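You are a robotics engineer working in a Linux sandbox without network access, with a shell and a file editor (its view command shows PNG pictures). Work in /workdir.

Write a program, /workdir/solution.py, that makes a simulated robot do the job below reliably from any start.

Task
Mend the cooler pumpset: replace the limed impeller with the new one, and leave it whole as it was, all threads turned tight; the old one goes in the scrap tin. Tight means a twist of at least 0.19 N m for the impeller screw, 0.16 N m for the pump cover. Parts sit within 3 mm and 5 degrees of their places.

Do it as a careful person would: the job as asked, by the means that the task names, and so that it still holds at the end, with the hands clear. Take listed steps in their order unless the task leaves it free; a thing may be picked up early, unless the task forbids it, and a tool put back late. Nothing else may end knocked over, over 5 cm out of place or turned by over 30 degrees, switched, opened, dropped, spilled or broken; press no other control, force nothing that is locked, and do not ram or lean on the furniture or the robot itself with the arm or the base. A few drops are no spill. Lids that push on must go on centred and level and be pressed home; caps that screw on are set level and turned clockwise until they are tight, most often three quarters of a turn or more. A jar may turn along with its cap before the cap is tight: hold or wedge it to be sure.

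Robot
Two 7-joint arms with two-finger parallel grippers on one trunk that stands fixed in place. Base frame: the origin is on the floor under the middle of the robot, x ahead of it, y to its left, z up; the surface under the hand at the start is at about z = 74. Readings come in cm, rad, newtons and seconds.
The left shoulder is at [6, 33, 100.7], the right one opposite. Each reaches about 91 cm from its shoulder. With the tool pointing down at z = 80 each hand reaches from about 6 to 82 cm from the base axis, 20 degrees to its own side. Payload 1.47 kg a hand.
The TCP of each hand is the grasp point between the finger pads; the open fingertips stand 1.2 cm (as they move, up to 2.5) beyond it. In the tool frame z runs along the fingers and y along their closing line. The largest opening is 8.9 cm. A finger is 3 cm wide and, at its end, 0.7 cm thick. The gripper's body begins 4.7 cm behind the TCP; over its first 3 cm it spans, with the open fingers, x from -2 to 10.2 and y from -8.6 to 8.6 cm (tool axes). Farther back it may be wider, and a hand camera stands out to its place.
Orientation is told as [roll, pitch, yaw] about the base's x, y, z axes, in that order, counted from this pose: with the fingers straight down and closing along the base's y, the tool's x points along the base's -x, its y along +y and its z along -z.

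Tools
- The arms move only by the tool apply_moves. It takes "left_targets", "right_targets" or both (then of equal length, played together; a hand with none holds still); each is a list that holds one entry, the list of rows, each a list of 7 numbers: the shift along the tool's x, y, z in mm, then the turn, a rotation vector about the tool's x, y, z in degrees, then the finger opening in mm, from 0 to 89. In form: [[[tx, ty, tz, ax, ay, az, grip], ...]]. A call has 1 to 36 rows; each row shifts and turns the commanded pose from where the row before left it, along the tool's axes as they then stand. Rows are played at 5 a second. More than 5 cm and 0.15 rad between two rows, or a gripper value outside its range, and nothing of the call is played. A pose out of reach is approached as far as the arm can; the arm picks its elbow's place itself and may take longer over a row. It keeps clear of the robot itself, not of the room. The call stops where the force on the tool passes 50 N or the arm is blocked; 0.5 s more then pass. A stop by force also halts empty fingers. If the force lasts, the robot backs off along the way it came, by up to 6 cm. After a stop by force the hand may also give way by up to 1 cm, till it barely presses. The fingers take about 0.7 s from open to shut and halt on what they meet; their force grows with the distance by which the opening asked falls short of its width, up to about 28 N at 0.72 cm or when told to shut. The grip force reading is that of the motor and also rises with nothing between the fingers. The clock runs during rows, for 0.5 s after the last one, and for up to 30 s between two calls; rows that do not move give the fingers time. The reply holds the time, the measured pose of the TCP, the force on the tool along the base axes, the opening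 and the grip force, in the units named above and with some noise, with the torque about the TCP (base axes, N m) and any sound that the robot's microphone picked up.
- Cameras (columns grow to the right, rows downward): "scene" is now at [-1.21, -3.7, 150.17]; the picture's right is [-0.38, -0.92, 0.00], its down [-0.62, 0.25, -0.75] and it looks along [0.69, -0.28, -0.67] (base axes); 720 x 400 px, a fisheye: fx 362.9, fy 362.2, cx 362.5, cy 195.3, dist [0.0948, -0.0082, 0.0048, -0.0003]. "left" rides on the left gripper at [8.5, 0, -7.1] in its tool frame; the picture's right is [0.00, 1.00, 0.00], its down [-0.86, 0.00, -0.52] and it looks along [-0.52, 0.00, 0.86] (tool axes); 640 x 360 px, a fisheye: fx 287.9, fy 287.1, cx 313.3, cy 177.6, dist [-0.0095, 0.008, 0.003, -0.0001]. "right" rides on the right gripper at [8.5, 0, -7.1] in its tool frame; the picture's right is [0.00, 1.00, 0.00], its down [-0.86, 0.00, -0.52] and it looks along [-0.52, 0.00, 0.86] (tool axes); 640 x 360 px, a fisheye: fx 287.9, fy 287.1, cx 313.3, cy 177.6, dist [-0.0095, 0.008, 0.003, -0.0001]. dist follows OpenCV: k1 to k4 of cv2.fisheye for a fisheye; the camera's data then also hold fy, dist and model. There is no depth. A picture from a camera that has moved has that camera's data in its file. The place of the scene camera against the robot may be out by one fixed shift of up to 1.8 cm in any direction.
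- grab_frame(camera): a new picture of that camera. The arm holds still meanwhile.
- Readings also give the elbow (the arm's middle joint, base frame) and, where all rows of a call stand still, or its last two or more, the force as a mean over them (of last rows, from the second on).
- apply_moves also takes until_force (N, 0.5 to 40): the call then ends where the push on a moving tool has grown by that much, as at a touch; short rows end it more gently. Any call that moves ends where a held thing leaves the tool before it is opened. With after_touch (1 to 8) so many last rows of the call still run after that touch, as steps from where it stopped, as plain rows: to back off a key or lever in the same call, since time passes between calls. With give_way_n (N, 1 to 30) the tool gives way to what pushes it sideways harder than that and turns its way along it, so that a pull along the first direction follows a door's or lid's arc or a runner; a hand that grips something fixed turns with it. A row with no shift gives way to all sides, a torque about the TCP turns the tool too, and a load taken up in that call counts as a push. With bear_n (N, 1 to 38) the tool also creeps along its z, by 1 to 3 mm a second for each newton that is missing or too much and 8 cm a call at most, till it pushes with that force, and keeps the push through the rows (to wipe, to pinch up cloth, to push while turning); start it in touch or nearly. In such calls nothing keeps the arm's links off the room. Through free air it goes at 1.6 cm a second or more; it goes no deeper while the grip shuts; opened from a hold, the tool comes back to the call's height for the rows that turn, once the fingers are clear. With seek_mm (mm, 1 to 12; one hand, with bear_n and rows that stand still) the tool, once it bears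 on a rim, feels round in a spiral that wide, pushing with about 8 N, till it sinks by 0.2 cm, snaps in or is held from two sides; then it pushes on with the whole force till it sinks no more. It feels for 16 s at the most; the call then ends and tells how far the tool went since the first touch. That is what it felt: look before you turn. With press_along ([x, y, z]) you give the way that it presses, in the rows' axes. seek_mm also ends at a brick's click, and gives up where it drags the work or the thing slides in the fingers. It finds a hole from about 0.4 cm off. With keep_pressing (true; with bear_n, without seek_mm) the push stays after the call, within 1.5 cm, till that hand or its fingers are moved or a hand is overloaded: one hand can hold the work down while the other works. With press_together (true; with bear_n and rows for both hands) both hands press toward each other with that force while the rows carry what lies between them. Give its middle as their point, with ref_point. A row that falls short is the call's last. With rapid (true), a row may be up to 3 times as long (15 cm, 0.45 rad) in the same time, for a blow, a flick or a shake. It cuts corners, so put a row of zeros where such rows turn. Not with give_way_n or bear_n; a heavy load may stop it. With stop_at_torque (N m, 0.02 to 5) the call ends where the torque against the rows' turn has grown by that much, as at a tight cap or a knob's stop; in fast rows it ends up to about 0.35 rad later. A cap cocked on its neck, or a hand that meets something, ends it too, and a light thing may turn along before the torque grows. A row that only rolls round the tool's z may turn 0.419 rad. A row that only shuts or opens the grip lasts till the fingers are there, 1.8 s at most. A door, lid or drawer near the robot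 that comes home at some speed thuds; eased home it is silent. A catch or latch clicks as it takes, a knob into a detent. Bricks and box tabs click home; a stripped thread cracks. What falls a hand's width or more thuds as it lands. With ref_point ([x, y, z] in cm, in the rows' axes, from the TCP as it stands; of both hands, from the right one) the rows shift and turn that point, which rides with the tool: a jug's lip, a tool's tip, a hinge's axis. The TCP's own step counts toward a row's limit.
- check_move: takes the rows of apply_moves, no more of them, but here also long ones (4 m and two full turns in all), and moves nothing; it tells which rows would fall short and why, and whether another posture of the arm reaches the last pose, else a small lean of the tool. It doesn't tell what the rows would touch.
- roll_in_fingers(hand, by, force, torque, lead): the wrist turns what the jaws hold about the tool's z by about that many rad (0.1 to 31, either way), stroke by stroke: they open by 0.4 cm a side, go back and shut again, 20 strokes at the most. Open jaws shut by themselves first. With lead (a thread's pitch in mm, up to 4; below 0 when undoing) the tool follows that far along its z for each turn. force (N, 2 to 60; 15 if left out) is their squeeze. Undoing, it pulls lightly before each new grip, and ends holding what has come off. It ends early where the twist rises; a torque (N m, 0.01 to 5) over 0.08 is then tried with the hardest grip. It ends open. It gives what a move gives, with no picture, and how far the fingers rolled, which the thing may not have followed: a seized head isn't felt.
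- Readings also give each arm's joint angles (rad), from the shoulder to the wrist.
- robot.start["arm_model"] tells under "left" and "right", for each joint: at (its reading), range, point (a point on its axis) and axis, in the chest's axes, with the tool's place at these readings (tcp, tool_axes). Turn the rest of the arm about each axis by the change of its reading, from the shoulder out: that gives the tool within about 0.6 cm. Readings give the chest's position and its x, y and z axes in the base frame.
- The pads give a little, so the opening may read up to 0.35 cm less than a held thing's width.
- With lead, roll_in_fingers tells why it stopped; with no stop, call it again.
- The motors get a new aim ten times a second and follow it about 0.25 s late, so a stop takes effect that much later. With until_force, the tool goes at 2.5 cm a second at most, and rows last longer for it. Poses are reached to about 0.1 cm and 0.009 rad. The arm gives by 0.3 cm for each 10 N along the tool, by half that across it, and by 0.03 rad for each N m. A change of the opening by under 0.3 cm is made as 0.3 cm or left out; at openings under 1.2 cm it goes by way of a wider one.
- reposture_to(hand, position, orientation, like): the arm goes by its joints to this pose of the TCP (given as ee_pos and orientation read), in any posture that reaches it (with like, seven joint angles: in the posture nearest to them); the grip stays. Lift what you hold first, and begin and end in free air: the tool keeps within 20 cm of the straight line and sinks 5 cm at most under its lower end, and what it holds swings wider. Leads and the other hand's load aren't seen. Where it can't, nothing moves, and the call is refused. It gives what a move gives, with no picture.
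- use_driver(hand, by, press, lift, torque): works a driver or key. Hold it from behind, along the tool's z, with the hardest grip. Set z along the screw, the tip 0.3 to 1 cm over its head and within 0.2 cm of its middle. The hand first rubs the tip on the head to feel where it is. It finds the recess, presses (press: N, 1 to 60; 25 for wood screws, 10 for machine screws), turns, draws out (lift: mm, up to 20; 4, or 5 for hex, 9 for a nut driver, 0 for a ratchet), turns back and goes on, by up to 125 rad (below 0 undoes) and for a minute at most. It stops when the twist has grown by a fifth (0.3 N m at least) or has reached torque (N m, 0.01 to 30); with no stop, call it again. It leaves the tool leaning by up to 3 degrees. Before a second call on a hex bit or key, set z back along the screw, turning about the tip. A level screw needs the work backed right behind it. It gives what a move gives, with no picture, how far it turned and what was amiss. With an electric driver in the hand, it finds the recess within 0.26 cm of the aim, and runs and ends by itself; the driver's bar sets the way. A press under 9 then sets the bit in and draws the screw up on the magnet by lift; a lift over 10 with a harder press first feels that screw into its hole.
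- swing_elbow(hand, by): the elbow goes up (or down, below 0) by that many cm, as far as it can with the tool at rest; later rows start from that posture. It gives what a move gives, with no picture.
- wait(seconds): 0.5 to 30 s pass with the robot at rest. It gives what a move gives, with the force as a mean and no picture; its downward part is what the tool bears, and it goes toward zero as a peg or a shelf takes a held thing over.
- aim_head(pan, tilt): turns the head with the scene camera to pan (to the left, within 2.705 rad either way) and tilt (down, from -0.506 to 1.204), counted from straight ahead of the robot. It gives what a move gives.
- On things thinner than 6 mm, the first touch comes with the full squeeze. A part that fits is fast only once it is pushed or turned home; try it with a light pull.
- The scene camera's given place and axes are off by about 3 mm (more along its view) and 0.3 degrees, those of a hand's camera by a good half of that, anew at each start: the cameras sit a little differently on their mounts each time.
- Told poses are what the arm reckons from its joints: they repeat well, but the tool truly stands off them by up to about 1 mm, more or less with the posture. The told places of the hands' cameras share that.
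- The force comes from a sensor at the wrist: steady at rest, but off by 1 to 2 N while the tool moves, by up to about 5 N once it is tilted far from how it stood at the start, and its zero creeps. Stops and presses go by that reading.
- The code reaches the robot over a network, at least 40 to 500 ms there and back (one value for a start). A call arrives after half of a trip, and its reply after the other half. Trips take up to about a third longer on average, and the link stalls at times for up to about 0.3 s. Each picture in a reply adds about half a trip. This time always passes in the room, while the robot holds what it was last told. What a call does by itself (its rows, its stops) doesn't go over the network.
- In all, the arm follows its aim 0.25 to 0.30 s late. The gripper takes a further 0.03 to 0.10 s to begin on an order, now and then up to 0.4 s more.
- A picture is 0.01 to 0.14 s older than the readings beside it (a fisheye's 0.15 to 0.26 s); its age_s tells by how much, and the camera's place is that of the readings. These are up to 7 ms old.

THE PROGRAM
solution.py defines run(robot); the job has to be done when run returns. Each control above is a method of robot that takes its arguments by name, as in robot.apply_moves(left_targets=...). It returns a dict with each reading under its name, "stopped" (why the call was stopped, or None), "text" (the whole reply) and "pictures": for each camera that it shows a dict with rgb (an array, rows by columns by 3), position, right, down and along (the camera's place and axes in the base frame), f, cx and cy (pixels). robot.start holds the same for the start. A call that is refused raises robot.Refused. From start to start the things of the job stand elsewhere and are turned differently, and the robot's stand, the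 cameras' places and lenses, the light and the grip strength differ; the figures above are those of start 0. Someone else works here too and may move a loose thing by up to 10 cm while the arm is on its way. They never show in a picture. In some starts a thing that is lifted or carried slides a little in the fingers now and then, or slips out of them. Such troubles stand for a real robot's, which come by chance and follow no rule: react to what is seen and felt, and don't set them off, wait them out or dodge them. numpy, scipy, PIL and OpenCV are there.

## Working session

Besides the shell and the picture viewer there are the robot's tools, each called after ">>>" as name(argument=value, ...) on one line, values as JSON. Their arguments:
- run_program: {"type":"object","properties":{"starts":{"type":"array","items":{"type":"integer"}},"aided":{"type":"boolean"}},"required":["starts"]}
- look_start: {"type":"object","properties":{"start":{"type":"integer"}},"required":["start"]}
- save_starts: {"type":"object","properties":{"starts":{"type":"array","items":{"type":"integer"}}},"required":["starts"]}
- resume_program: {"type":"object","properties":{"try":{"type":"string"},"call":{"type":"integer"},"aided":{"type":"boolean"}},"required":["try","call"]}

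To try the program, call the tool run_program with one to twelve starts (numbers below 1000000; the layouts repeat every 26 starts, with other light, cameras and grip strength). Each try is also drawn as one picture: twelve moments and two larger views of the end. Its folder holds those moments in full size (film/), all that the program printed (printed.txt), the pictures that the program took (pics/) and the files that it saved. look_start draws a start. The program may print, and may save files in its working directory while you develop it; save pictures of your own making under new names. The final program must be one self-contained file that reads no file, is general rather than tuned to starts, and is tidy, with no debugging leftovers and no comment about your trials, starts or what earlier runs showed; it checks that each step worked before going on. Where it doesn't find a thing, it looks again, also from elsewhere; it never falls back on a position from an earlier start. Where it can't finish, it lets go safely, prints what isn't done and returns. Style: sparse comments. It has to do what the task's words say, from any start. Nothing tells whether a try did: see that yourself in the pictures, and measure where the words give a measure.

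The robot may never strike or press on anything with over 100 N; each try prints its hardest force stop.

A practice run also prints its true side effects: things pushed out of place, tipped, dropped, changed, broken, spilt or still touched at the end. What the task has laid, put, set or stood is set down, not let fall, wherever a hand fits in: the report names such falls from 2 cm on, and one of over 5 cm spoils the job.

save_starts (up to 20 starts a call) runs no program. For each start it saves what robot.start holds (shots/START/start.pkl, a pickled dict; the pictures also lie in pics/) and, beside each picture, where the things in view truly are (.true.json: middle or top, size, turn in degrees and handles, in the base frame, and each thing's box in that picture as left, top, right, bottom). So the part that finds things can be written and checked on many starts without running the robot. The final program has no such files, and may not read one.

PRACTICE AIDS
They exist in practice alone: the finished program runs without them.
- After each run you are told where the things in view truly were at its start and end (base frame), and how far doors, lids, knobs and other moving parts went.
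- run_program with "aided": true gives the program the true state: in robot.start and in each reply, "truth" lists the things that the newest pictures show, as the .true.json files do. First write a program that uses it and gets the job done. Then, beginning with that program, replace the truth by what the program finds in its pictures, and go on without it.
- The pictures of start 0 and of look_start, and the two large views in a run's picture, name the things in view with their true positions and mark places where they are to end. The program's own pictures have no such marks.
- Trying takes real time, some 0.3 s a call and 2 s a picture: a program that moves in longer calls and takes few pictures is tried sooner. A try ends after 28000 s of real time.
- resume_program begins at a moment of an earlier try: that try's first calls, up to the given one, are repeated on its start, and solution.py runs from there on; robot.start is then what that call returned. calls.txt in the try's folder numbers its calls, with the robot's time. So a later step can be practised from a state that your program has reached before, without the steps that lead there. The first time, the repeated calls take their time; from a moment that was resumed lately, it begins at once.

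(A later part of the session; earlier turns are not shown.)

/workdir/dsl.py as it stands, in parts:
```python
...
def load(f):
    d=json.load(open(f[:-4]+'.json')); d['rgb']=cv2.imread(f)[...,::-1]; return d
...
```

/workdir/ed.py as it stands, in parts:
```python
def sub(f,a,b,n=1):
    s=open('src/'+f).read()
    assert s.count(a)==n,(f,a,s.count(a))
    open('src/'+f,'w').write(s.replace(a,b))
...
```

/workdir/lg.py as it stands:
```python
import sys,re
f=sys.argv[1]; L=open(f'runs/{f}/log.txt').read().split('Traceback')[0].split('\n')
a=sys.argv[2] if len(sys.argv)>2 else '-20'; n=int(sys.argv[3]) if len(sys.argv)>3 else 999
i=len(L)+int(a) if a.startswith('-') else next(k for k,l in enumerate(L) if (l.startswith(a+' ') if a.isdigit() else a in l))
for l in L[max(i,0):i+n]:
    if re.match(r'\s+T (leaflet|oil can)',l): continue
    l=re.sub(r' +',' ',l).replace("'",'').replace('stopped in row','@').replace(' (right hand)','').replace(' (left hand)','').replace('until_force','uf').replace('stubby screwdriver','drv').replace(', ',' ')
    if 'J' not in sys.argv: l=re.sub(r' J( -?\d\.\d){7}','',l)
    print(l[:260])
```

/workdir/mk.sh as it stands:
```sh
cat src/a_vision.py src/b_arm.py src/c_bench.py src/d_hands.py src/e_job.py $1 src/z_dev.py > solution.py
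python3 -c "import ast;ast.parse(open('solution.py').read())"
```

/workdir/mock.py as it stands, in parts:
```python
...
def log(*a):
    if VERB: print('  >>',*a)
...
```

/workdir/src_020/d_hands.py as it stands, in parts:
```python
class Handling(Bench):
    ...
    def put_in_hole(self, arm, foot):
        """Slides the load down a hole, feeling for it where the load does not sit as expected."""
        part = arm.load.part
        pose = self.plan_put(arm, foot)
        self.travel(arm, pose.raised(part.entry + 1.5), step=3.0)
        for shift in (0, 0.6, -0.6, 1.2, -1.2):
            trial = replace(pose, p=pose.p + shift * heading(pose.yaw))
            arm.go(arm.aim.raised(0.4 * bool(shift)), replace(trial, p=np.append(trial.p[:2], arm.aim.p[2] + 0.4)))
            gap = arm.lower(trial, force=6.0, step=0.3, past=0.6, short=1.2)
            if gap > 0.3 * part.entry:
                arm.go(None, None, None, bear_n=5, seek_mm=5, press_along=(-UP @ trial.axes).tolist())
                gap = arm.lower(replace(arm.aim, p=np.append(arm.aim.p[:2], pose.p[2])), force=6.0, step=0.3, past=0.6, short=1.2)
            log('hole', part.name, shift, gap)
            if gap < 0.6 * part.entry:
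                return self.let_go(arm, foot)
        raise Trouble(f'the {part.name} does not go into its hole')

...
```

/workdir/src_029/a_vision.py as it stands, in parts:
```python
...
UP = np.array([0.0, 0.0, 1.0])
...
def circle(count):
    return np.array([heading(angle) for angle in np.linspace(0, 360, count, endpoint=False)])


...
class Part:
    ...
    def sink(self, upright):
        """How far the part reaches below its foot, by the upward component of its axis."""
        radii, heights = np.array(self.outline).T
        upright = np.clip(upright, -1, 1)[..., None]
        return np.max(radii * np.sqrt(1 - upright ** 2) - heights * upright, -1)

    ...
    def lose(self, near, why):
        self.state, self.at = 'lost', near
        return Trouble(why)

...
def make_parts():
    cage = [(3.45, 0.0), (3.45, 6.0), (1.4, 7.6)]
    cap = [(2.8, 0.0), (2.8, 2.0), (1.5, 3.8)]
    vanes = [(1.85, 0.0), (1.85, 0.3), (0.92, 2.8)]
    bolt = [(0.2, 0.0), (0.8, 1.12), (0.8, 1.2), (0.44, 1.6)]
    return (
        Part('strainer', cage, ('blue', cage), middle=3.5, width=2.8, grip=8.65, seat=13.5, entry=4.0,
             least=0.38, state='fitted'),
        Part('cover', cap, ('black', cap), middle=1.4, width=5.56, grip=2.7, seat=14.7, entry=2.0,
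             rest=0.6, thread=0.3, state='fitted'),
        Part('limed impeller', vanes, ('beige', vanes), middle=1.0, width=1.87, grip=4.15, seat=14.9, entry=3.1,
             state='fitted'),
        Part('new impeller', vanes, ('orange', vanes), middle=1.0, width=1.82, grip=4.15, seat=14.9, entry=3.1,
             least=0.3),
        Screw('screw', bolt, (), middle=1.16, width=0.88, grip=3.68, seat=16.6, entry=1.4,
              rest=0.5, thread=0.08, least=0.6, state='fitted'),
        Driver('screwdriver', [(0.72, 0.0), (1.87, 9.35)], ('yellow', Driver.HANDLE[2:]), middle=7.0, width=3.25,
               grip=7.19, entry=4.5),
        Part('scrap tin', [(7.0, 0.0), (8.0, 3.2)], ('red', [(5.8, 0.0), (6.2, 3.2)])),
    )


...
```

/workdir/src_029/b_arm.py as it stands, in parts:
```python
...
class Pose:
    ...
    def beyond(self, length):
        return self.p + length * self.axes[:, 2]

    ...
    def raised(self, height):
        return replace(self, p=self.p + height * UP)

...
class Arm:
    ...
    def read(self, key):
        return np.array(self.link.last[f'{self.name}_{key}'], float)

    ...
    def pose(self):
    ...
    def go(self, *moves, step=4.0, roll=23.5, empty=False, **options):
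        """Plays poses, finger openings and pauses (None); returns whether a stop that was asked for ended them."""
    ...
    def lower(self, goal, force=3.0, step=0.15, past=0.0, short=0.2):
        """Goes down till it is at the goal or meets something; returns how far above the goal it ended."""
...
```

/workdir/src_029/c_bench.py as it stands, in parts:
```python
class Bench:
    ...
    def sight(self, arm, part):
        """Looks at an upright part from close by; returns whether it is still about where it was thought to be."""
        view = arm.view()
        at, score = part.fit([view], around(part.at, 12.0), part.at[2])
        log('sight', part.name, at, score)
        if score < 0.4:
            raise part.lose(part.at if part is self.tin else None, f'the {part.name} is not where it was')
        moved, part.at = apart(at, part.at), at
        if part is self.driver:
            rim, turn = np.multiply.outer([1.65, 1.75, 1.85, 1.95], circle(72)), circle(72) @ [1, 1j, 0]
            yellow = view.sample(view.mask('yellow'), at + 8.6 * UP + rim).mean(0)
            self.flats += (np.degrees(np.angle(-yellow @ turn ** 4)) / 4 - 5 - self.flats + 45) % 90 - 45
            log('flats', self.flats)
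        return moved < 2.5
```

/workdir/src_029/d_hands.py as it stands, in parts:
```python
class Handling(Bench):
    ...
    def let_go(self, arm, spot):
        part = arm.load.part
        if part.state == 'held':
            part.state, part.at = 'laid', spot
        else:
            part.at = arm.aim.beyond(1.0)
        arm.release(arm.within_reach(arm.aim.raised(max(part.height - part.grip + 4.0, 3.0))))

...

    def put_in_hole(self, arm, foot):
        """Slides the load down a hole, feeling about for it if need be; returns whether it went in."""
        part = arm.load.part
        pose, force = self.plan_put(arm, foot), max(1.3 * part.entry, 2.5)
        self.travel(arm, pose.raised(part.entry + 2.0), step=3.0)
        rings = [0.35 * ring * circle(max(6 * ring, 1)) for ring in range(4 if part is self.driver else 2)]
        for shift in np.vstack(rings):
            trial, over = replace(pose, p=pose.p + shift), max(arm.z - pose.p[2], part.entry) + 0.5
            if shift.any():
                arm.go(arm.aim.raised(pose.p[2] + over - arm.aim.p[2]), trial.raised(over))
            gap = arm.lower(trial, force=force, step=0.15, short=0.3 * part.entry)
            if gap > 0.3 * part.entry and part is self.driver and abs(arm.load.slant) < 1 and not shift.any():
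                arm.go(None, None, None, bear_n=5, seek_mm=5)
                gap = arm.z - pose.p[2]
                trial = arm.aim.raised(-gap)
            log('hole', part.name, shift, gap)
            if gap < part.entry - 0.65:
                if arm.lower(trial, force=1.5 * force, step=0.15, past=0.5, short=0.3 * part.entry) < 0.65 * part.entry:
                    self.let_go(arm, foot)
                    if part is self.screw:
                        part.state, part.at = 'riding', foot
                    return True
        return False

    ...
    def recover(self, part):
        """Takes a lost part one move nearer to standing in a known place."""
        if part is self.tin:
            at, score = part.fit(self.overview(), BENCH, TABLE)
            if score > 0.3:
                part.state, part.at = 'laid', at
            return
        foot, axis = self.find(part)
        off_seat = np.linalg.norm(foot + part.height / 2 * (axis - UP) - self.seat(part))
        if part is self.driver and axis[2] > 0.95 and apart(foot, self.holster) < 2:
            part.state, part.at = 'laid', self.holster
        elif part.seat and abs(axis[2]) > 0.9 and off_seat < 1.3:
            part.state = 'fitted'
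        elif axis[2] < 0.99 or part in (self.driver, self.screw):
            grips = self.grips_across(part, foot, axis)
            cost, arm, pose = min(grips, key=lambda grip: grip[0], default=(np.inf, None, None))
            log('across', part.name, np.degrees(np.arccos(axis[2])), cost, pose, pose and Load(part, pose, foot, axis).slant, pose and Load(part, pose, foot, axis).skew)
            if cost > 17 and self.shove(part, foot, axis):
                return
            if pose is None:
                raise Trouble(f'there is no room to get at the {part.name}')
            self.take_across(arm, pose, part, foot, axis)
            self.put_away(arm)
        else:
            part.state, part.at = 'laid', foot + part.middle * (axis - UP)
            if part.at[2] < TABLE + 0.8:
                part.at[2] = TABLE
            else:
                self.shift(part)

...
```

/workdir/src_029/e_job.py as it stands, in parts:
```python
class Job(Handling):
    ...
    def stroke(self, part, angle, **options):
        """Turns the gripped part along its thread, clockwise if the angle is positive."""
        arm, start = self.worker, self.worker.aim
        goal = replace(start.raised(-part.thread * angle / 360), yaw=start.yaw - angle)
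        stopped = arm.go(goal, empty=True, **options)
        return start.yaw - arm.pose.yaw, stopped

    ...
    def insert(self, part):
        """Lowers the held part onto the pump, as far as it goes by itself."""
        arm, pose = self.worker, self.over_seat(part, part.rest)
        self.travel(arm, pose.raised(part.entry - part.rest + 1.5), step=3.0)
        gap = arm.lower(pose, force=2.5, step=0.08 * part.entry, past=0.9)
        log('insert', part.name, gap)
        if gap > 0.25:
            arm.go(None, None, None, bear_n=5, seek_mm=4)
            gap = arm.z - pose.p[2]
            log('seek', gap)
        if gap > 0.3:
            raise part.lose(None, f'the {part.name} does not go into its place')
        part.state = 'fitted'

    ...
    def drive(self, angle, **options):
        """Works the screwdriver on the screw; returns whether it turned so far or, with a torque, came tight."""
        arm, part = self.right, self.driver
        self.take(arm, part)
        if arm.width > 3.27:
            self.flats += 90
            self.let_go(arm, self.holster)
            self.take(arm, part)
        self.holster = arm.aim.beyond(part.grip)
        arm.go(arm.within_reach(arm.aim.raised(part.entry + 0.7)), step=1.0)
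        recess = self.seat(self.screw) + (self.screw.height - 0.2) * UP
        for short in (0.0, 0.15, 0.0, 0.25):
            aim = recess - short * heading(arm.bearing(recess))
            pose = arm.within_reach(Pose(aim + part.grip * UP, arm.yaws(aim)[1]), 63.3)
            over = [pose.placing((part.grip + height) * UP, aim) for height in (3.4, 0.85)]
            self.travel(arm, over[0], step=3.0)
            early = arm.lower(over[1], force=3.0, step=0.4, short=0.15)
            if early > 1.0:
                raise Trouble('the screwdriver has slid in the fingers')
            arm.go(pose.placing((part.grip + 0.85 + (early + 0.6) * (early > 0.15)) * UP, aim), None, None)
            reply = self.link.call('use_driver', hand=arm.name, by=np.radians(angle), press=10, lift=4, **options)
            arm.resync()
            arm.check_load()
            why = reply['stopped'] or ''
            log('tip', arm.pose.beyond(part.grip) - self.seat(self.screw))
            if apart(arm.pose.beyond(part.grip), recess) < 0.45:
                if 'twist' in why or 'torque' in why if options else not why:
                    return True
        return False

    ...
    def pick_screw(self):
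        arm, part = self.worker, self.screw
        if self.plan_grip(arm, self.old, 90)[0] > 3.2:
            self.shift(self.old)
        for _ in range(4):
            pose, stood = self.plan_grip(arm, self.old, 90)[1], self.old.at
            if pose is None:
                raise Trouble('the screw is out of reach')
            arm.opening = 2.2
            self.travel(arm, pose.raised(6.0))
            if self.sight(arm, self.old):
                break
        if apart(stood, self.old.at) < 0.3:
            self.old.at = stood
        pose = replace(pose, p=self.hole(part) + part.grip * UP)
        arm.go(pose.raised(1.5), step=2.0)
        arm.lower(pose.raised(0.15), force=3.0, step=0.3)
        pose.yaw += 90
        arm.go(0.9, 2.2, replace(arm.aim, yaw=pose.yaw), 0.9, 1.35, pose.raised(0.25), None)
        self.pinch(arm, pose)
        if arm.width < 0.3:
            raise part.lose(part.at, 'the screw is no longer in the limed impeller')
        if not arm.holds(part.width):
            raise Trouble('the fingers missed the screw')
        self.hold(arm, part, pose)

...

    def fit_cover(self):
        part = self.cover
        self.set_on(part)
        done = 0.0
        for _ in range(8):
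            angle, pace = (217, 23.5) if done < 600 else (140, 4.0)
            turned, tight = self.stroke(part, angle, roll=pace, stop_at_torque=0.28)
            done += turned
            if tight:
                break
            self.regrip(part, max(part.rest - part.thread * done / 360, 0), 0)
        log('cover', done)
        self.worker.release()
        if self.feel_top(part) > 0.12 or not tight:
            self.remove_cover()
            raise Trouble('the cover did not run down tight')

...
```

```bash
cd /workdir && grep -c use_driver runs/029*/log.txt | tr '\n' ' '; echo; python3 lg.py 029_start395 "STEP loosen" 48 | grep -v "route\|grab" | cut -c1-170;  python3 lg.py 029_start401 "STEP tighten" 400 | grep -B14 -A12 "gives way" | grep -v "route\|grab" | cut -c1-170
```

```text
runs/029_start390/log.txt:2 runs/029_start391/log.txt:2 runs/029_start392/log.txt:2 runs/029_start393/log.txt:3 runs/029_start394/log.txt:2 runs/029_start395/log.txt:5 runs/029_start396/log.txt:2 runs/029_start397/log.txt:3 runs/029_start398/log.txt:2 runs/029_start399/log.txt:2 runs/029_start400/log.txt:3 runs/029_start401/log.txt:4 
 >> STEP loosen_screw
 >> plan screwdriver 4.25 Pose(p=array([ 68.88 -32.11 81.95]) yaw=np.float64(-270.0) tilt=array([-0. -0. 0.]))
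48 t132.5 R r28 [68.92 -32.16 87.91] [ 0.1 0.2 90. ] F [0.1 -0.4 0.4] Tz 0.01 w 5.4 
 >> sight screwdriver [ 69.12 -31.46 74.76] 0.67
 >> flats -1.23
50 t134.2 R r1 [69.1 -31.46 87.6] [ 0.1 0.2 88.8] F [-0.1 -0.2 0.0] Tz 0.0 w 5.4 
51 t137.4 R r12 {uf: 5.0} [69.07 -31.45 81.98] [ 0.1 0.2 88.8] F [0.3 -0.5 0.3] Tz 0.01 w 5.4 
52 t139.3 R r1 [69.06 -31.44 81.97] [ 0. 0.2 88.8] F [0.3 -0.4 0.3] Tz 0.01 w 3.48 
53 t142.6 R r8 [69.08 -31.78 81.97] [ 0.1 0. 178.6] F [0.0 -3.6 0.6] Tz 0.0 w 3.12 
 T drv [69.0 -31.5 79.5] tilt 85 yaw 96.0 rel [-0.09 -0.28 2.47]
54 t144.6 R r6 [69.0 -31.41 87.13] [ -0.1 0. 178.8] F [0.7 -0.1 -0.4] Tz 0.0 w 3.12 
 T drv [68.9 -31.1 84.7] tilt 85 yaw 93.0 rel [-0.11 -0.3 2.43]
55 t150.1 R r23 [65.08 -5.01 102.65] [ 0.1 -0.2 -4.8] F [0.3 -0.4 -0.7] Tz 0.0 w 3.12 
 T drv [65.1 -5.3 100.3] tilt 85 yaw -90.0 rel [-0.03 -0.29 2.35]
56 t152.3 R r7 {uf: 3.0} [65.1 -4.98 100.17] [ 0.1 -0.2 -4.8] F [0.4 -0.4 -0.4] Tz 0.01 w 3.12 
 T drv [65.1 -5.3 97.7] tilt 85 yaw -90.0 rel [-0.02 -0.32 2.47]
57 t153.7 R r3 [65.1 -4.99 100.17] [ 0.1 -0.2 -4.8] F [0.3 -0.2 -0.4] Tz 0.01 w 3.12 
58 t216.3 R use_driver {by: -2.44 press: 10 lift: 4} [65.76 -4.88 99.3] [ -1.7 0.8 -85.6] F [0.2 -0.3 -0.4] Tz 0.01 w 3.09 turned: -2.426
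 T drv [65.4 -4.9 96.9] tilt 83 yaw 178.0 rel [-0.03 -0.29 2.41]
 >> tip [0.51 0.15 1.47]
59 t219.0 R r9 [64.91 -5.05 102.58] [ 0.1 -0.1 -4.6] F [0.2 0.0 -0.7] Tz 0.0 w 3.09 
 T drv [64.9 -5.3 100.2] tilt 85 yaw -94.0 rel [-0.01 -0.25 2.38]
60 t221.2 R r7 {uf: 3.0} [64.93 -5.03 100.09] [ 0.1 -0.1 -4.6] F [0.2 -0.4 -0.6] Tz 0.0 w 3.09 
 T drv [64.9 -5.3 97.7] tilt 85 yaw -94.0 rel [ 0.01 -0.28 2.39]
61 t222.7 R r3 [64.92 -5.03 100.09] [ 0.1 -0.1 -4.6] F [0.4 -0.4 -0.6] Tz 0.0 w 3.09 
62 t247.6 R use_driver {by: -2.44 press: 10 lift: 4} [65.68 -4.78 99.15] [ -1.4 1.7 -77.7] F [0.3 -0.4 -0.8] Tz 0.0 w 3.09 turned: -2.426
 T drv [65.3 -4.8 96.8] tilt 83 yaw 175.0 rel [-0.01 -0.32 2.36]
 >> tip [0.44 0.34 1.33]
63 t250.7 R r11 [64.94 -4.9 102.58] [-0.1 -0.2 -4.8] F [0.0 -0.3 -0.3] Tz 0.0 w 3.09 
 T drv [64.9 -5.2 100.2] tilt 84 yaw -98.0 rel [ 0.02 -0.3 2.38]
64 t252.9 R r7 {uf: 3.0} [64.98 -4.96 100.1] [ 0.4 -0.2 -4.8] F [0.0 -0.3 -0.1] Tz 0.01 w 3.09 
 T drv [64.9 -5.3 97.7] tilt 85 yaw -98.0 rel [ 0.06 -0.36 2.4 ]
65 t254.4 R r3 [64.97 -4.96 100.09] [ 0.4 -0.2 -4.7] F [0.2 -0.5 -0.3] Tz 0.0 w 3.09 
66 t281.9 R use_driver {by: -2.44 press: 10 lift: 4} [64.82 -4.77 99.21] [ -1. 1.7 -49.6] F [0.6 0.4 -0.6] Tz 0.0 w 3.09 turned: -2.409
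 T drv [64.5 -5.0 96.8] tilt 83 yaw -157.0 rel [-0.04 -0.35 2.42]
 >> tip [-0.44 0.26 1.38]
67 t284.9 R r11 [64.78 -5.03 102.66] [-0.2 -0.1 -4.6] F [0.0 -0.3 -0.6] Tz -0.01 w 3.09 
 T drv [64.7 -5.4 100.3] tilt 84 yaw -99.0 rel [ 0.05 -0.37 2.36]
68 t287.1 R r7 {uf: 3.0} [64.77 -5.02 100.12] [-0.2 -0.1 -4.6] F [0.2 -0.4 -0.4] Tz 0.01 w 3.09 
 T drv [64.7 -5.4 97.7] tilt 84 yaw -99.0 rel [ 0.04 -0.38 2.42]
69 t288.5 R r3 [64.78 -5.02 100.05] [-0.2 -0.1 -4.7] F [0.2 -0.5 -0.3] Tz 0.02 w 3.09 
254 t709.8 R r1 [68.85 -36.9 87.69] [ -0.2 -0.3 179.4] F [0.4 -1.0 0.1] Tz 0.01 w 5.47 
255 t712.9 R r12 {uf: 5.0} [68.85 -36.86 81.99] [ -0.2 -0.3 179.4] F [0.5 -0.6 0.6] Tz 0.0 w 5.47 
256 t714.7 R r1 [68.85 -36.86 82.0] [ -0.2 -0.3 179.4] F [0.3 -0.6 0.2] Tz 0.01 w 3.4 
 T drv [68.6 -36.9 79.5] tilt 83 yaw -173.0 rel [-0.23 0.05 2.5 ]
257 t717.6 R r8 [68.84 -36.86 82.02] [ -0.2 0. -90.3] F [0.8 -0.6 0.2] Tz 0.02 w 3.17 
 T drv [68.6 -36.9 79.5] tilt 85 yaw 175.0 rel [-0.04 -0.23 2.52]
258 t719.5 R r6 [68.86 -36.85 87.26] [ -0.2 0. -90.3] F [0.6 -0.8 -0.9] Tz 0.0 w 3.17 
 T drv [68.6 -36.9 84.8] tilt 85 yaw 175.0 rel [-0.05 -0.25 2.46]
259 t724.1 R r19 [65.01 -9.98 102.53] [-0.1 0. -8.9] F [0.4 -0.7 -0.6] Tz 0.01 w 3.17 
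 T drv [65.0 -10.2 100.1] tilt 85 yaw -103.0 rel [-0.02 -0.21 2.43]
260 t726.3 R r7 {uf: 3.0} [65.03 -9.97 100.0] [-0.1 0. -8.9] F [0.3 -0.6 -0.6] Tz 0.02 w 3.17 
 T drv [65.1 -10.2 97.5] tilt 85 yaw -103.0 rel [-0.1 -0.21 2.5 ]
261 t727.5 R r3 [65.02 -9.97 99.97] [-0.1 0. -8.9] F [0.3 -0.7 -0.7] Tz 0.01 w 3.17 
262 t765.6 R use_driver {by: 12.57 press: 10 lift: 4 torque: 0.38} [65.82 -10.04 97.95] [ -1.9 2.7 168. ] F [0.8 -0.6 -0.9] Tz 0.02 w 3.17 the work gives way under the pu
 T drv [66.0 -9.7 95.5] tilt 82 yaw 50.0 rel [-0.01 -0.29 2.46]
 >> tip [1.21 0.12 0.22]
263 t769.8 R r17 [64.85 -10.17 102.55] [ 0.1 0.2 -8.5] F [0.3 -1.0 -1.2] Tz 0.01 w 3.17 
 T drv [64.8 -10.4 100.1] tilt 85 yaw -113.0 rel [ 0.01 -0.24 2.45]
264 t771.9 R r7 {uf: 3.0} [64.86 -10.03 99.9] [ 0.1 0.2 -8.5] F [0.0 -0.9 -0.9] Tz 0.01 w 3.17 
 T drv [64.9 -10.3 97.4] tilt 85 yaw -113.0 rel [-0.09 -0.27 2.5 ]
265 t773.2 R r3 [64.88 -10.04 100.01] [ 0.1 0.2 -8.5] F [0.1 -1.1 -0.7] Tz 0.02 w 3.11 
 T drv [64.9 -10.3 97.5] tilt 85 yaw -113.0 rel [-0.07 -0.26 2.51]
266 t789.9 R use_driver {by: 12.57 press: 10 lift: 4 torque: 0.38} [64.87 -10.28 99.17] [ -1.7 2.3 -119. ] F [0.3 -1.0 0.7] Tz 0.03 w 3.11 the twist has grown turned: 0.5
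 T drv [64.6 -10.0 96.7] tilt 82 yaw 126.0 rel [ 0.02 -0.3 2.48]
 >> tip [-0.17 0.08 1.44]
```

```bash
cd /workdir && cat > e1.py <<'E'
from ed import *
sub('d_hands.py', '''    def put_in_hole(self, arm, foot):''', '''    def sink(self, arm, goal, force):
        """Pushes the load on down its hole, stirring it where it catches; returns how high it stays."""
        part = arm.load.part
        for stir in (0.12, 0.2, 0.28, 0) if part is self.driver else (0,):
            gap = arm.lower(goal, force=1.5 * force, step=0.15, past=0.5, short=0.3 * part.entry)
            log('sink', gap)
            if gap < 0.3 * part.entry or not stir:
                return gap
            ring = [replace(arm.aim, p=arm.aim.p + shift) for shift in stir * circle(16)]
            arm.go(*ring, ring[0], arm.aim, bear_n=force, press_along=(-UP @ goal.axes).tolist())
            goal = arm.aim.raised(goal.p[2] - arm.z)

    def put_in_hole(self, arm, foot):''')
sub('d_hands.py', '''            if gap < part.entry - 0.65:
                if arm.lower(trial, force=1.5 * force, step=0.15, past=0.5, short=0.3 * part.entry) < 0.65 * part.entry:
                    self.let_go(arm, foot)
                    if part is self.screw:
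                        part.state, part.at = 'riding', foot
                    return True
''', '''            if gap < part.entry - 0.65 and self.sink(arm, trial, force) < 0.7 * part.entry:
                self.let_go(arm, foot)
                if part is self.screw:
                    part.state, part.at = 'riding', foot
                return True
''')
sub('d_hands.py', '''            part.state, part.at = 'laid', self.holster
''', '''            proud = foot[2] - self.holster[2]
            part.state, part.at = 'laid', self.holster + proud * (proud > 1.5) * UP
''')
sub('e_job.py', "        self.holster = arm.aim.beyond(part.grip)\n", "        self.holster = np.append(arm.aim.p[:2], self.holster[2])\n")
sub('e_job.py', '''        if gap > 0.25:
''', '''        if gap > 0.2 * part.entry:
''')
sub('e_job.py', '''        if gap > 0.3:
            raise part.lose(None''', '''        if gap > 0.3 * part.entry:
            raise part.lose(None''')
sub('c_bench.py', "        if score < 0.4:\n", "        if score < min(part.least, 0.4):\n")
sub('a_vision.py', "('red', [(5.8, 0.0), (6.2, 3.2)])),", "('red', [(5.8, 0.0), (6.2, 3.2)]), least=0.25),")
sub('e_job.py', "0.9, 1.35, pose.raised(0.25), None)", "0.9, 1.28, pose.raised(0.25), None)")
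sub('e_job.py', '''    def fit_cover(self):''', '''    def is_tight(self, part, twist):
        """Turns the gripped part on in small steps; returns whether it resists with this twist, read at rest."""
        for _ in range(8):
            self.stroke(part, 1.5)
            log('twist', self.worker.read('torque')[2])
            if self.worker.read('torque')[2] > twist:
                return True
        return False

    def fit_cover(self):''')
sub('e_job.py', '''            turned, tight = self.stroke(part, angle, roll=pace, stop_at_torque=0.28)
            done += turned
            if tight:
''', '''            turned, stopped = self.stroke(part, angle, roll=pace, stop_at_torque=0.28)
            done += turned
            tight = stopped and self.is_tight(part, 0.26)
            if tight:
''')
E
python3 e1.py && sh mk.sh && python3 mock.py 3 | tail -3; python3 mock3.py driver 6 2>&1 | tail -8
```

```text
  >> route left None 0 [58. 21. 87.] [ 55.  54. 102.] [87, 88, 89, 90, 91, 93, 94, 95, 96, 97, 98, 99, 100, 102]
l 16 [ 55.  54. 102.] 222 tilt 0.0 1.91 {}
3 [ 52 -19] [(50, -8), (58, -30), (48, 6)] t 567 calls 179 pics 18 stretch 64.30 j7 2.88 
21 driver 83 [-8.9 -3.8  0. ] ax [0.8 0.6] shover -6 [-3. -7.] t14 | GRIP 12 4s
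6 driver 83 [  1.5 -31.9   0. ] ax [-0.3  1. ] GRIP 10 0s
12 driver 83 [  3.4 -14.7   0. ] ax [-0.9  0.3] shover -2 [-4.  2.] t14 | GRIP 9 2s
24 driver 83 [8.5 7.2 0. ] ax [-0.9 -0.3] GRIP 12 0s
15 driver 83 [-6.1 -9.6  0. ] ax [ 0.8 -0.6] shover -6 [-8.  0.] t14 | GRIP 2 6s
20 driver 83 [ -7.2 -10.6   0. ] ax [-0.6  0.8] shovel -3 [ 3. -3.] t0 | shovel -3 [4. 0.] t14 | shover -4 [-4.  2.] t0 | shover -4 [ 4. -2.] t0 | shover -4 [-4.  2.] t0 13s
```

```bash
cd /workdir && ls && wc -l src/*.py solution.py && cat mk.sh && ls runs | tail -15
```

```text
a.txt
b.txt
c_.py
colstat.py
dbg.py
drv.py
ds.pkl
ds.py
dsl.py
e1.py
ed.py
ev.py
evs.sh
fin.py
geo.py
joint.py
lg.py
lib0.py
main1.py
mk.sh
mock.py
mock2.py
mock3.py
mock4.py
mont.py
ovl.py
ovl2.py
par.sh
pics
rep.py
rep2.py
rep3.py
runs
scr.py
shots
show.sh
slides.py
solution.py
src
src_019
src_020
src_021
src_022
src_023
src_025
src_026e
src_027
src_029
start0
summ.py
sv.py
sv2.py
sv3.py
sv4.py
sv5.py
sv6.py
t1.py
t10.py
t11.py
t2.py
t3.py
t4.py
t5.py
t6.py
t7.py
t8.py
t9.py
tv.py
tv2.py
tv3.py
tv4.py
v
   349 src/a_vision.py
   245 src/b_arm.py
   291 src/c_bench.py
   326 src/d_hands.py
   363 src/e_job.py
    26 src/t_drops.py
    16 src/t_geo.py
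    89 src/t_loop.py
    84 src/t_tumble.py
    53 src/z_dev.py
  1627 solution.py
  3469 total
cat src/a_vision.py src/b_arm.py src/c_bench.py src/d_hands.py src/e_job.py $1 src/z_dev.py > solution.py
python3 -c "import ast;ast.parse(open('solution.py').read())"
027_start384
027_start389
028_start364
029_start390
029_start391
029_start392
029_start393
029_start394
029_start395
029_start396
029_start397
029_start398
029_start399
029_start400
029_start401
```

```bash
cd /workdir && cat src/a_vision.py
```

```text
"""Replace the impeller of the cooler pumpset. Lengths are in cm, angles in degrees."""
from contextlib import suppress
from dataclasses import dataclass, field, replace
from itertools import product

import cv2
import numpy as np
from scipy.spatial.transform import Rotation

TABLE = 74.0
UP = np.array([0.0, 0.0, 1.0])
BENCH = ((28.0, 84.0), (-58.0, 58.0))


class Trouble(Exception):
    pass


def unit(v):
    return v / (np.linalg.norm(v, axis=-1, keepdims=True) + 1e-9)


def apart(a, b):
    return float(np.hypot(a[0] - b[0], a[1] - b[1]))


def heading(angle):
    return np.array([np.cos(np.radians(angle)), np.sin(np.radians(angle)), 0.0])


def circle(count):
    return np.array([heading(angle) for angle in np.linspace(0, 360, count, endpoint=False)])


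def spokes(axis, count):
    across = unit(np.cross(axis, [0.6, 0.7, 0.01]))
    return circle(count) @ np.array([across, np.cross(axis, across), axis])


def ramp(v, zero, one):
    return np.clip((v - zero) / (one - zero), 0, 1)


def beyond_corner(a, b):
    return np.where((a > 0) & (b > 0), np.hypot(a, b), np.maximum(a, b))


def smooth(image, pixels):
    return cv2.GaussianBlur(image, (0, 0), pixels)


class View:
    """A fisheye picture with its colours taken relative to the grey bench."""

    def __init__(self, picture, hidden=()):
        self.cam = picture
        self.eye = np.array(picture['position'], float)
        self.axes = np.array([picture['right'], picture['down'], picture['along']], float)
        rgb = smooth(np.asarray(picture['rgb'], np.float32), 0.8)
        rows, cols = rgb.shape[:2]
        v, u = np.mgrid[:rows, :cols]
        self.seen = np.float32(np.hypot(u - picture['cx'], v - picture['cy']) < 1.07 * picture['f'])
        self.seen = self.without(hidden)
        bench = grid(BENCH, 2.0, TABLE)
        tones = self.sample(rgb, bench)[self.sample(self.seen, bench) > 0.9]
        if len(tones) < 20:
            tones = rgb[self.seen > 0]
        level = tones.sum(1)
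        self.rgb = rgb / np.median(tones[level >= 0.5 * np.percentile(level, 75)], 0)
        self.tone, self.masks, self.compared = np.log(self.rgb.mean(2) + 0.05), {}, False

    def project(self, points):
        x, y, z = np.moveaxis((points - self.eye) @ self.axes.T, -1, 0)
        r = np.hypot(x, y) + 1e-9
        t = np.arctan2(r, z)
        d = t * np.polyval([*self.cam['dist'][::-1], 1.0], np.minimum(t * t, 2.5)) / r
        return np.stack([self.cam['cx'] + self.cam['f'] * d * x, self.cam['cy'] + self.cam['fy'] * d * y], -1)

    def sample(self, image, points):
        uv = np.float32(self.project(points)).reshape(-1, 2)
        padded = np.resize(uv, (len(uv) // 512 + 1, 512, 2))
        values = cv2.remap(image, padded, None, cv2.INTER_LINEAR).reshape(-1, *image.shape[2:])
        return values[:len(uv)].reshape(*points.shape[:-1], *image.shape[2:])

    def without(self, hulls):
        seen = self.seen.copy()
        for points in hulls:
            cv2.fillConvexPoly(seen, cv2.convexHull(np.int32(self.project(points))), 0)
        return seen

    def subtract(self, earlier, hulls):
        """Keeps only what has changed since an earlier view from the same place, outside the hulls."""
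        ground = grid(around(self.eye, 40), 4.0, TABLE)
        ground = ground[self.sample(self.seen, ground) > 0.9]
        warp = cv2.findHomography(earlier.project(ground), self.project(ground))[0]
        old, new = np.log(cv2.warpPerspective(earlier.rgb, warp, self.seen.shape[::-1]) + 0.05), np.log(self.rgb + 0.05)
        low, high, kept = cv2.erode(old, None), cv2.dilate(old, None), self.without(hulls)
        change = (new - np.clip(new, low, high)) * ramp(smooth(kept, 7), 0.7, 1.0)[..., None]
        self.tone = np.mean(change / (1 + 15 * smooth(high - low, 2.5)), 2)
        self.masks = {'grey': self.seen, 'beige': self.mask('beige') * ramp(smooth(abs(change).max(2), 1.5), 0.02, 0.06)}
        self.compared = True
        return self

    def blur(self, points):
        return np.linalg.norm(self.eye - points.mean(0)) / self.cam['f']

    def mask(self, colour):
        if colour not in self.masks:
            r, g, b = np.moveaxis(self.rgb + 0.02, -1, 0)
            rg, gb, rb = (r - g) / (r + g), (g - b) / (g + b), (r - b) / (r + b)
            level = (r + g + b) / 3
            terms = {
                'blue': [(rb, -0.12, -0.28), (gb, -0.04, -0.12)],
                'orange': [(rg, 0.17, 0.25), (gb, 0.17, 0.3)],
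                'red': [(rg, 0.18, 0.3), (gb, 0.24, 0.14)],
                'yellow': [(gb, 0.2, 0.3), (rg, 0.13, 0.09), (rg, -0.08, -0.02), (g, 0.4, 0.6)],
                'black': [(level, 0.58, 0.42), (abs(rb), 0.25, 0.15), (abs(rg), 0.2, 0.1)],
                'beige': [(rb, 0.035, 0.075), (rb, 0.32, 0.24), (rg, 0.14, 0.09)],
                'grey': [(abs(rb), 0.09, 0.05), (abs(rg), 0.07, 0.04), (level, 0.3, 0.45), (level, 2.0, 1.7)],
            }[colour]
            self.masks[colour] = np.float32(np.min([ramp(*term) for term in terms], 0))
        return self.masks[colour]

    def match(self, colour, rings, feet, slack, axes=UP):
        """How well a turned body with these (radius, height) rings fills its outline in this colour."""
        radii, heights = np.array(rings, float).T
        feet, axes = feet[:, None], np.broadcast_to(axes, feet.shape)[:, None]
        middle = feet + heights.mean() * axes
        sight = unit(middle - self.eye)
        across = unit(np.cross(sight, axes + 1e-4))
        angle = (np.arange(20)[:, None] + 0.5) * np.pi / 10
        normal = np.cos(angle) * across + np.sin(angle) * np.cross(across, sight)
        along = np.sum(normal * axes, -1, keepdims=True)
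        radial = normal - along * axes
        ring = np.argmax(heights * along + radii * np.linalg.norm(radial, axis=-1, keepdims=True), -1)[..., None]
        edge = feet + heights[ring] * axes + radii[ring] * unit(radial)
        points = np.stack([edge - slack * normal, 0.55 * edge + 0.45 * middle, edge + slack * normal])
        seen = self.sample(self.seen, points).min(0)
        inner, core, outer = self.sample(self.mask(colour), points)
        return np.sum(seen * (0.6 * inner + 0.4 * core - outer), 1) / np.maximum(seen.sum(1), 13)


def grid(area, step, z):
    x, y = np.meshgrid(*(np.arange(low, high + step / 2, step) for low, high in area))
    return np.stack([x.ravel(), y.ravel(), np.full(x.size, z)], -1)


def around(point, radius):
    return [(c - radius, c + radius) for c in point[:2]]


def within(points, centre, radius):
    return np.linalg.norm((points - centre)[:, :2], axis=1) < radius


def cube(area, step, low, high):
    return np.vstack([grid(area, step, z) for z in np.arange(low, high, step)])


@dataclass(eq=False)
class Part:
    """A turned body. Its heights count from its foot, that of its seat on the pump from the bench."""
    name: str
    outline: list  # convex, as rings of radius and height
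    look: tuple  # a colour and the rings that it fills
    middle: float = 0.0  # where it is gripped when it lies on its side
    width: float = 0.0  # between the fingers, when it is gripped from above
    grip: float = 0.0  # height of the TCP then
    seat: float = 0.0
    entry: float = 0.0  # how far it slides onto the pump
    rest: float = 0.0  # how much of that is thread
    thread: float = 0.0
    least: float = 0.45  # the score from which it counts as found
    state: str = 'laid'  # or 'fitted', 'held', 'riding', 'lost'
    at: np.ndarray = None

    def __post_init__(self):
        self.radius, self.height = map(float, np.max(self.outline, 0))
        widening, rise = np.diff(self.outline, axis=0).T
        self.rests = np.append([0, 180], np.degrees(np.arctan2(rise, widening)))

    def sink(self, upright):
        """How far the part reaches below its foot, by the upward component of its axis."""
        radii, heights = np.array(self.outline).T
        upright = np.clip(upright, -1, 1)[..., None]
        return np.max(radii * np.sqrt(1 - upright ** 2) - heights * upright, -1)

    def hull(self, foot, axis=UP):
        return np.vstack([foot + height * axis + radius * spokes(axis, 12) for radius, height in self.outline])

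    def lose(self, near, why):
        self.state, self.at = 'lost', near
        return Trouble(why)

    def fit(self, views, area, z):
        """The best place for the upright part in the area, and its score."""
        step = 0.25 * self.radius
        for slack in (1.1 * step, 0.6 * step, 0.4 * step):
            feet = grid(area, step, z)
            slack = max(slack, *(view.blur(feet) for view in views))
            scores = np.sort([view.match(*self.look, feet, slack) for view in views], 0)[-2:].mean(0)
            best = feet[np.argmax(scores)]
            area, step = around(best, step), step / 4
        return best, float(scores.max())

    def likeness(self, view, feet, slack, axes):
        return view.match(*self.look, feet, slack, axes)

    def locate(self, views, points, count):
        """Foot, axis and score of the part in any attitude about one of the points, as the best views show it."""
        colour, rings = self.look
        hits = np.sort([view.sample(view.mask(colour) * view.seen, points) for view in views], 0)[-min(count, 2)]
        if hits.max(initial=0) < 0.25:
            return None, None, 0.0
        random = np.random.default_rng(0)
        tilts, bearings = np.radians(random.choice(self.rests, 8000)), random.uniform(0, 2 * np.pi, 8000)
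        axes = np.column_stack([np.sin(tilts) * np.cos(bearings), np.sin(tilts) * np.sin(bearings), np.cos(tilts)])
        middles = random.choice(points[hits >= hits.max() / 2], 8000) + (self.middle - np.mean(rings, 0)[1]) * axes
        blur = max(view.blur(middles) for view in views)
        for spread in (0.4, 0.3, 0.2, 0.14, 0.1, 0.07, 0.05, 0.03, 0.02, 0.0):
            tilts = np.degrees(np.arccos(axes[:, 2]))
            rests = self.rests[abs(tilts[:, None] - self.rests).argmin(1)]
            aloft = middles[:, 2] - self.middle * axes[:, 2] - self.sink(axes[:, 2]) - TABLE
            resting = (aloft < 0.9) & (abs(tilts - rests) < 8)
            tilts = np.radians(np.where(resting, rests, tilts))[:, None]
            axes = np.sin(tilts) * unit(axes * [1, 1, 0]) + np.cos(tilts) * UP
            middles[:, 2] += np.maximum(-0.4 - aloft, 0)
            slack = max((0.06 + 0.5 * spread) * self.radius, blur)
            each = [self.likeness(view, middles - self.middle * axes, slack, axes) for view in views]
            scores = np.sort(each, 0)[-count:].mean(0) * np.where(resting, 1.0, 0.85)
            best = np.repeat(np.argsort(-scores)[:int(20 + 200 * spread)], 30)
            scatter = random.normal(size=(2, len(best), 3)) * spread * (np.arange(len(best)) % 30 > 0)[:, None]
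            middles, axes = middles[best] + 0.5 * self.radius * scatter[0], unit(axes[best] + 0.6 * scatter[1])
        foot, axis = middles[0] - self.middle * axes[0], axes[0]
        if aloft[best[0]] < 0.9:
            foot[2] = TABLE + self.sink(axis[2])
        return foot, axis, float(scores.max())


class Driver(Part):
    """Its ends are told apart by the yellow and black bands of its handle and by its black tip."""
    HANDLE = [(1.35, 4.25), (1.68, 6.8), (1.7, 8.4), (1.2, 9.2)]
    # Radius, height, the angle between the surface's normal and the axis, and a weight: yellow above zero.
    BANDS = np.array([(0.0, 0.6, 90, -1), (0.9, 4.25, 180, 1), (1.35, 4.6, 90, 1), (1.35, 5.4, 100, -1),
                      (1.65, 6.7, 90, -0.5), (1.68, 7.9, 90, -1), (1.55, 8.7, 65, 1), (0.9, 9.3, 0, 1)])

    def likeness(self, view, feet, slack, axes):
        yellow, black = view.mask('yellow'), view.mask('black')
        view.masks.setdefault('handle', np.minimum(yellow + black, 1))
        radii, heights, angles, weights = self.BANDS.T[..., None, None, None]
        to_eye = unit(view.eye - feet - self.middle * axes)
        across = unit(np.cross(to_eye, axes + 1e-4))
        ring = np.array([x * np.cross(axes, across) + y * across for x, y, _ in circle(10)])
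        points = feet + heights * axes + radii * ring
        normals = np.sin(np.radians(angles)) * ring + np.cos(np.radians(angles)) * axes
        shown = weights[..., 0] * ramp(np.sum(normals * to_eye, -1), 0.15, 0.7) * view.sample(view.seen, points)
        bands = np.sum(shown * view.sample(yellow - black, points), (0, 1)) / np.maximum(abs(shown).sum((0, 1)), 10)
        return (bands + view.match('handle', self.HANDLE, feet, slack, axes)) / 2


class Screw(Part):
    """Bright steel has no colour of its own: it shows as a speck on the bare bench, and its attitude by its edges."""
    LYING = 0.6  # about how high its middle is above what it lies on

    def locate(self, views, points, count):
        if not len(points):
            return None, None, 0.0
        scores, ring = [], points + 2.4 * circle(12)[:, None]
        for view in views:
            pixel = view.blur(points)
            detail = smooth(view.tone, 0.12 / pixel) - smooth(view.tone, 0.6 / pixel)
            detail = np.sqrt(smooth(detail ** 2, 0.45 / pixel))
            busy = np.sort(view.sample(detail, ring), 0)[8]
            bare = np.minimum(view.sample(view.mask('grey'), ring).mean(0),
                              view.sample(smooth(view.mask('grey'), 0.7 / pixel), points) + 0.1)
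            speck = view.sample(detail * view.seen, points) / (3 * busy + 0.02)
            scores.append(speck * ramp(bare, 0.35, 0.65))
        scores = np.sqrt(np.sort(scores, 0)[-2:].prod(0))
        return points[np.argmax(scores)] - self.middle * UP, UP, float(scores.max())

    def edges(self, view, flange, axis):
        """Points and tangents of the flange, head and shank, as far as the flange does not hide them."""
        sight = unit(flange - view.eye)
        across, ring = unit(np.cross(sight, axis)), spokes(axis, 24)
        shank = [height * axis + side * across for height in np.linspace(-1.05, -0.1, 8) for side in (-0.18, 0.18)]
        points = np.vstack([0.8 * ring, 0.38 * ring[::2] + 0.34 * axis, shank])
        tangents = np.vstack([np.cross(axis, ring), np.cross(axis, ring[::2]), np.tile(axis, (16, 1))])
        behind = points @ axis / (sight @ axis)
        shown = (behind < 0.01) | (np.linalg.norm(points - behind[:, None] * sight, axis=1) > 0.8)
        return flange + points[shown], tangents[shown]

    def attitude(self, views):
        """Foot, axis and score of the resting attitude whose edges best follow the grain of the pictures."""
        shifts, grains, options = grid(around(np.zeros(2), 1.8), 0.1, 0.0), [], []
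        for view in views:
            tone = view.tone - smooth(view.tone, 1.5)
            slope = cv2.Sobel(tone, -1, 1, 0) + 1j * cv2.Sobel(tone, -1, 0, 1)
            grain = slope ** 2 / (abs(slope) + 1e-9) / (abs(slope) + 0.24) * cv2.erode(view.seen, None, iterations=4)
            grains.append(np.float32(np.dstack([grain.real, grain.imag])))
        for (tilt, weight), toward in product([(0, 0.09), (61, 0.125), (133, 0.1), (180, 0.1)], circle(36)):
            axis = np.array([toward, UP]).T @ heading(90 - tilt)[:2]
            flange, score = self.at + (self.sink(axis[2]) + self.middle * axis[2] - self.LYING) * UP, 0
            for view, grain in zip(views, grains):
                points, tangents = self.edges(view, flange, axis)
                pixels = view.project(points)
                runs = (view.project(points + 0.01 * tangents) - pixels) @ [1, 1j] * 100 * view.blur(points)
                normals = -runs ** 2 / (abs(runs) + 1e-9)
                moved = np.float32(pixels + (view.project(flange + shifts) - view.project(flange))[:, None])
                fits = (cv2.remap(grain, moved, None, cv2.INTER_LINEAR) @ [1, -1j] @ normals).real.reshape(37, 37)
                score += weight * (cv2.dilate(fits, None) + 0.2 * fits - 0.1 * abs(runs).sum())
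            # Once it leans on its head it rocks onto it at a touch.
            axis = unit(axis - 3 * UP * (tilt > 90))
            options.append((flange + shifts[score.argmax()] - self.middle * axis, axis, float(score.max())))
        return max(options, key=lambda option: option[2])


def make_parts():
    cage = [(3.45, 0.0), (3.45, 6.0), (1.4, 7.6)]
    cap = [(2.8, 0.0), (2.8, 2.0), (1.5, 3.8)]
    vanes = [(1.85, 0.0), (1.85, 0.3), (0.92, 2.8)]
    bolt = [(0.2, 0.0), (0.8, 1.12), (0.8, 1.2), (0.44, 1.6)]
    return (
        Part('strainer', cage, ('blue', cage), middle=3.5, width=2.8, grip=8.65, seat=13.5, entry=4.0,
             least=0.38, state='fitted'),
        Part('cover', cap, ('black', cap), middle=1.4, width=5.56, grip=2.7, seat=14.7, entry=2.0,
             rest=0.6, thread=0.3, state='fitted'),
        Part('limed impeller', vanes, ('beige', vanes), middle=1.0, width=1.87, grip=4.15, seat=14.9, entry=3.1,
             state='fitted'),
        Part('new impeller', vanes, ('orange', vanes), middle=1.0, width=1.82, grip=4.15, seat=14.9, entry=3.1,
             least=0.3),
        Screw('screw', bolt, (), middle=1.16, width=0.88, grip=3.68, seat=16.6, entry=1.4,
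              rest=0.5, thread=0.08, least=0.6, state='fitted'),
        Driver('screwdriver', [(0.72, 0.0), (1.87, 9.35)], ('yellow', Driver.HANDLE[2:]), middle=7.0, width=3.25,
               grip=7.19, entry=4.5),
        Part('scrap tin', [(7.0, 0.0), (8.0, 3.2)], ('red', [(5.8, 0.0), (6.2, 3.2)]), least=0.25),
    )


def tip_reach(opening):
    return float(np.interp(opening, [0, 1.5, 3.0, 6.0, 8.9], [2.44, 2.51, 2.5, 2.12, 1.22]))


def finger_hulls(opening):
    """Point sets in the tool frame whose hulls cover the fingers and their links."""
    tip, half = tip_reach(opening), opening / 2
    finger = [(half - 0.2, tip + 0.2), (half + 1.0, tip + 0.2), (half - 0.2, tip - 6.5), (half + 2.2, tip - 6.5)]
    link = [(half, tip - 5.0), (half + 3.2, tip - 5.0), (half + 4.2, tip - 8.0), (0.5, -7.0)]
    return [np.array([(x, side * y, z) for x in (-1.7, 1.7) for y, z in outline])
            for side in (-1, 1) for outline in (finger, link)]
```

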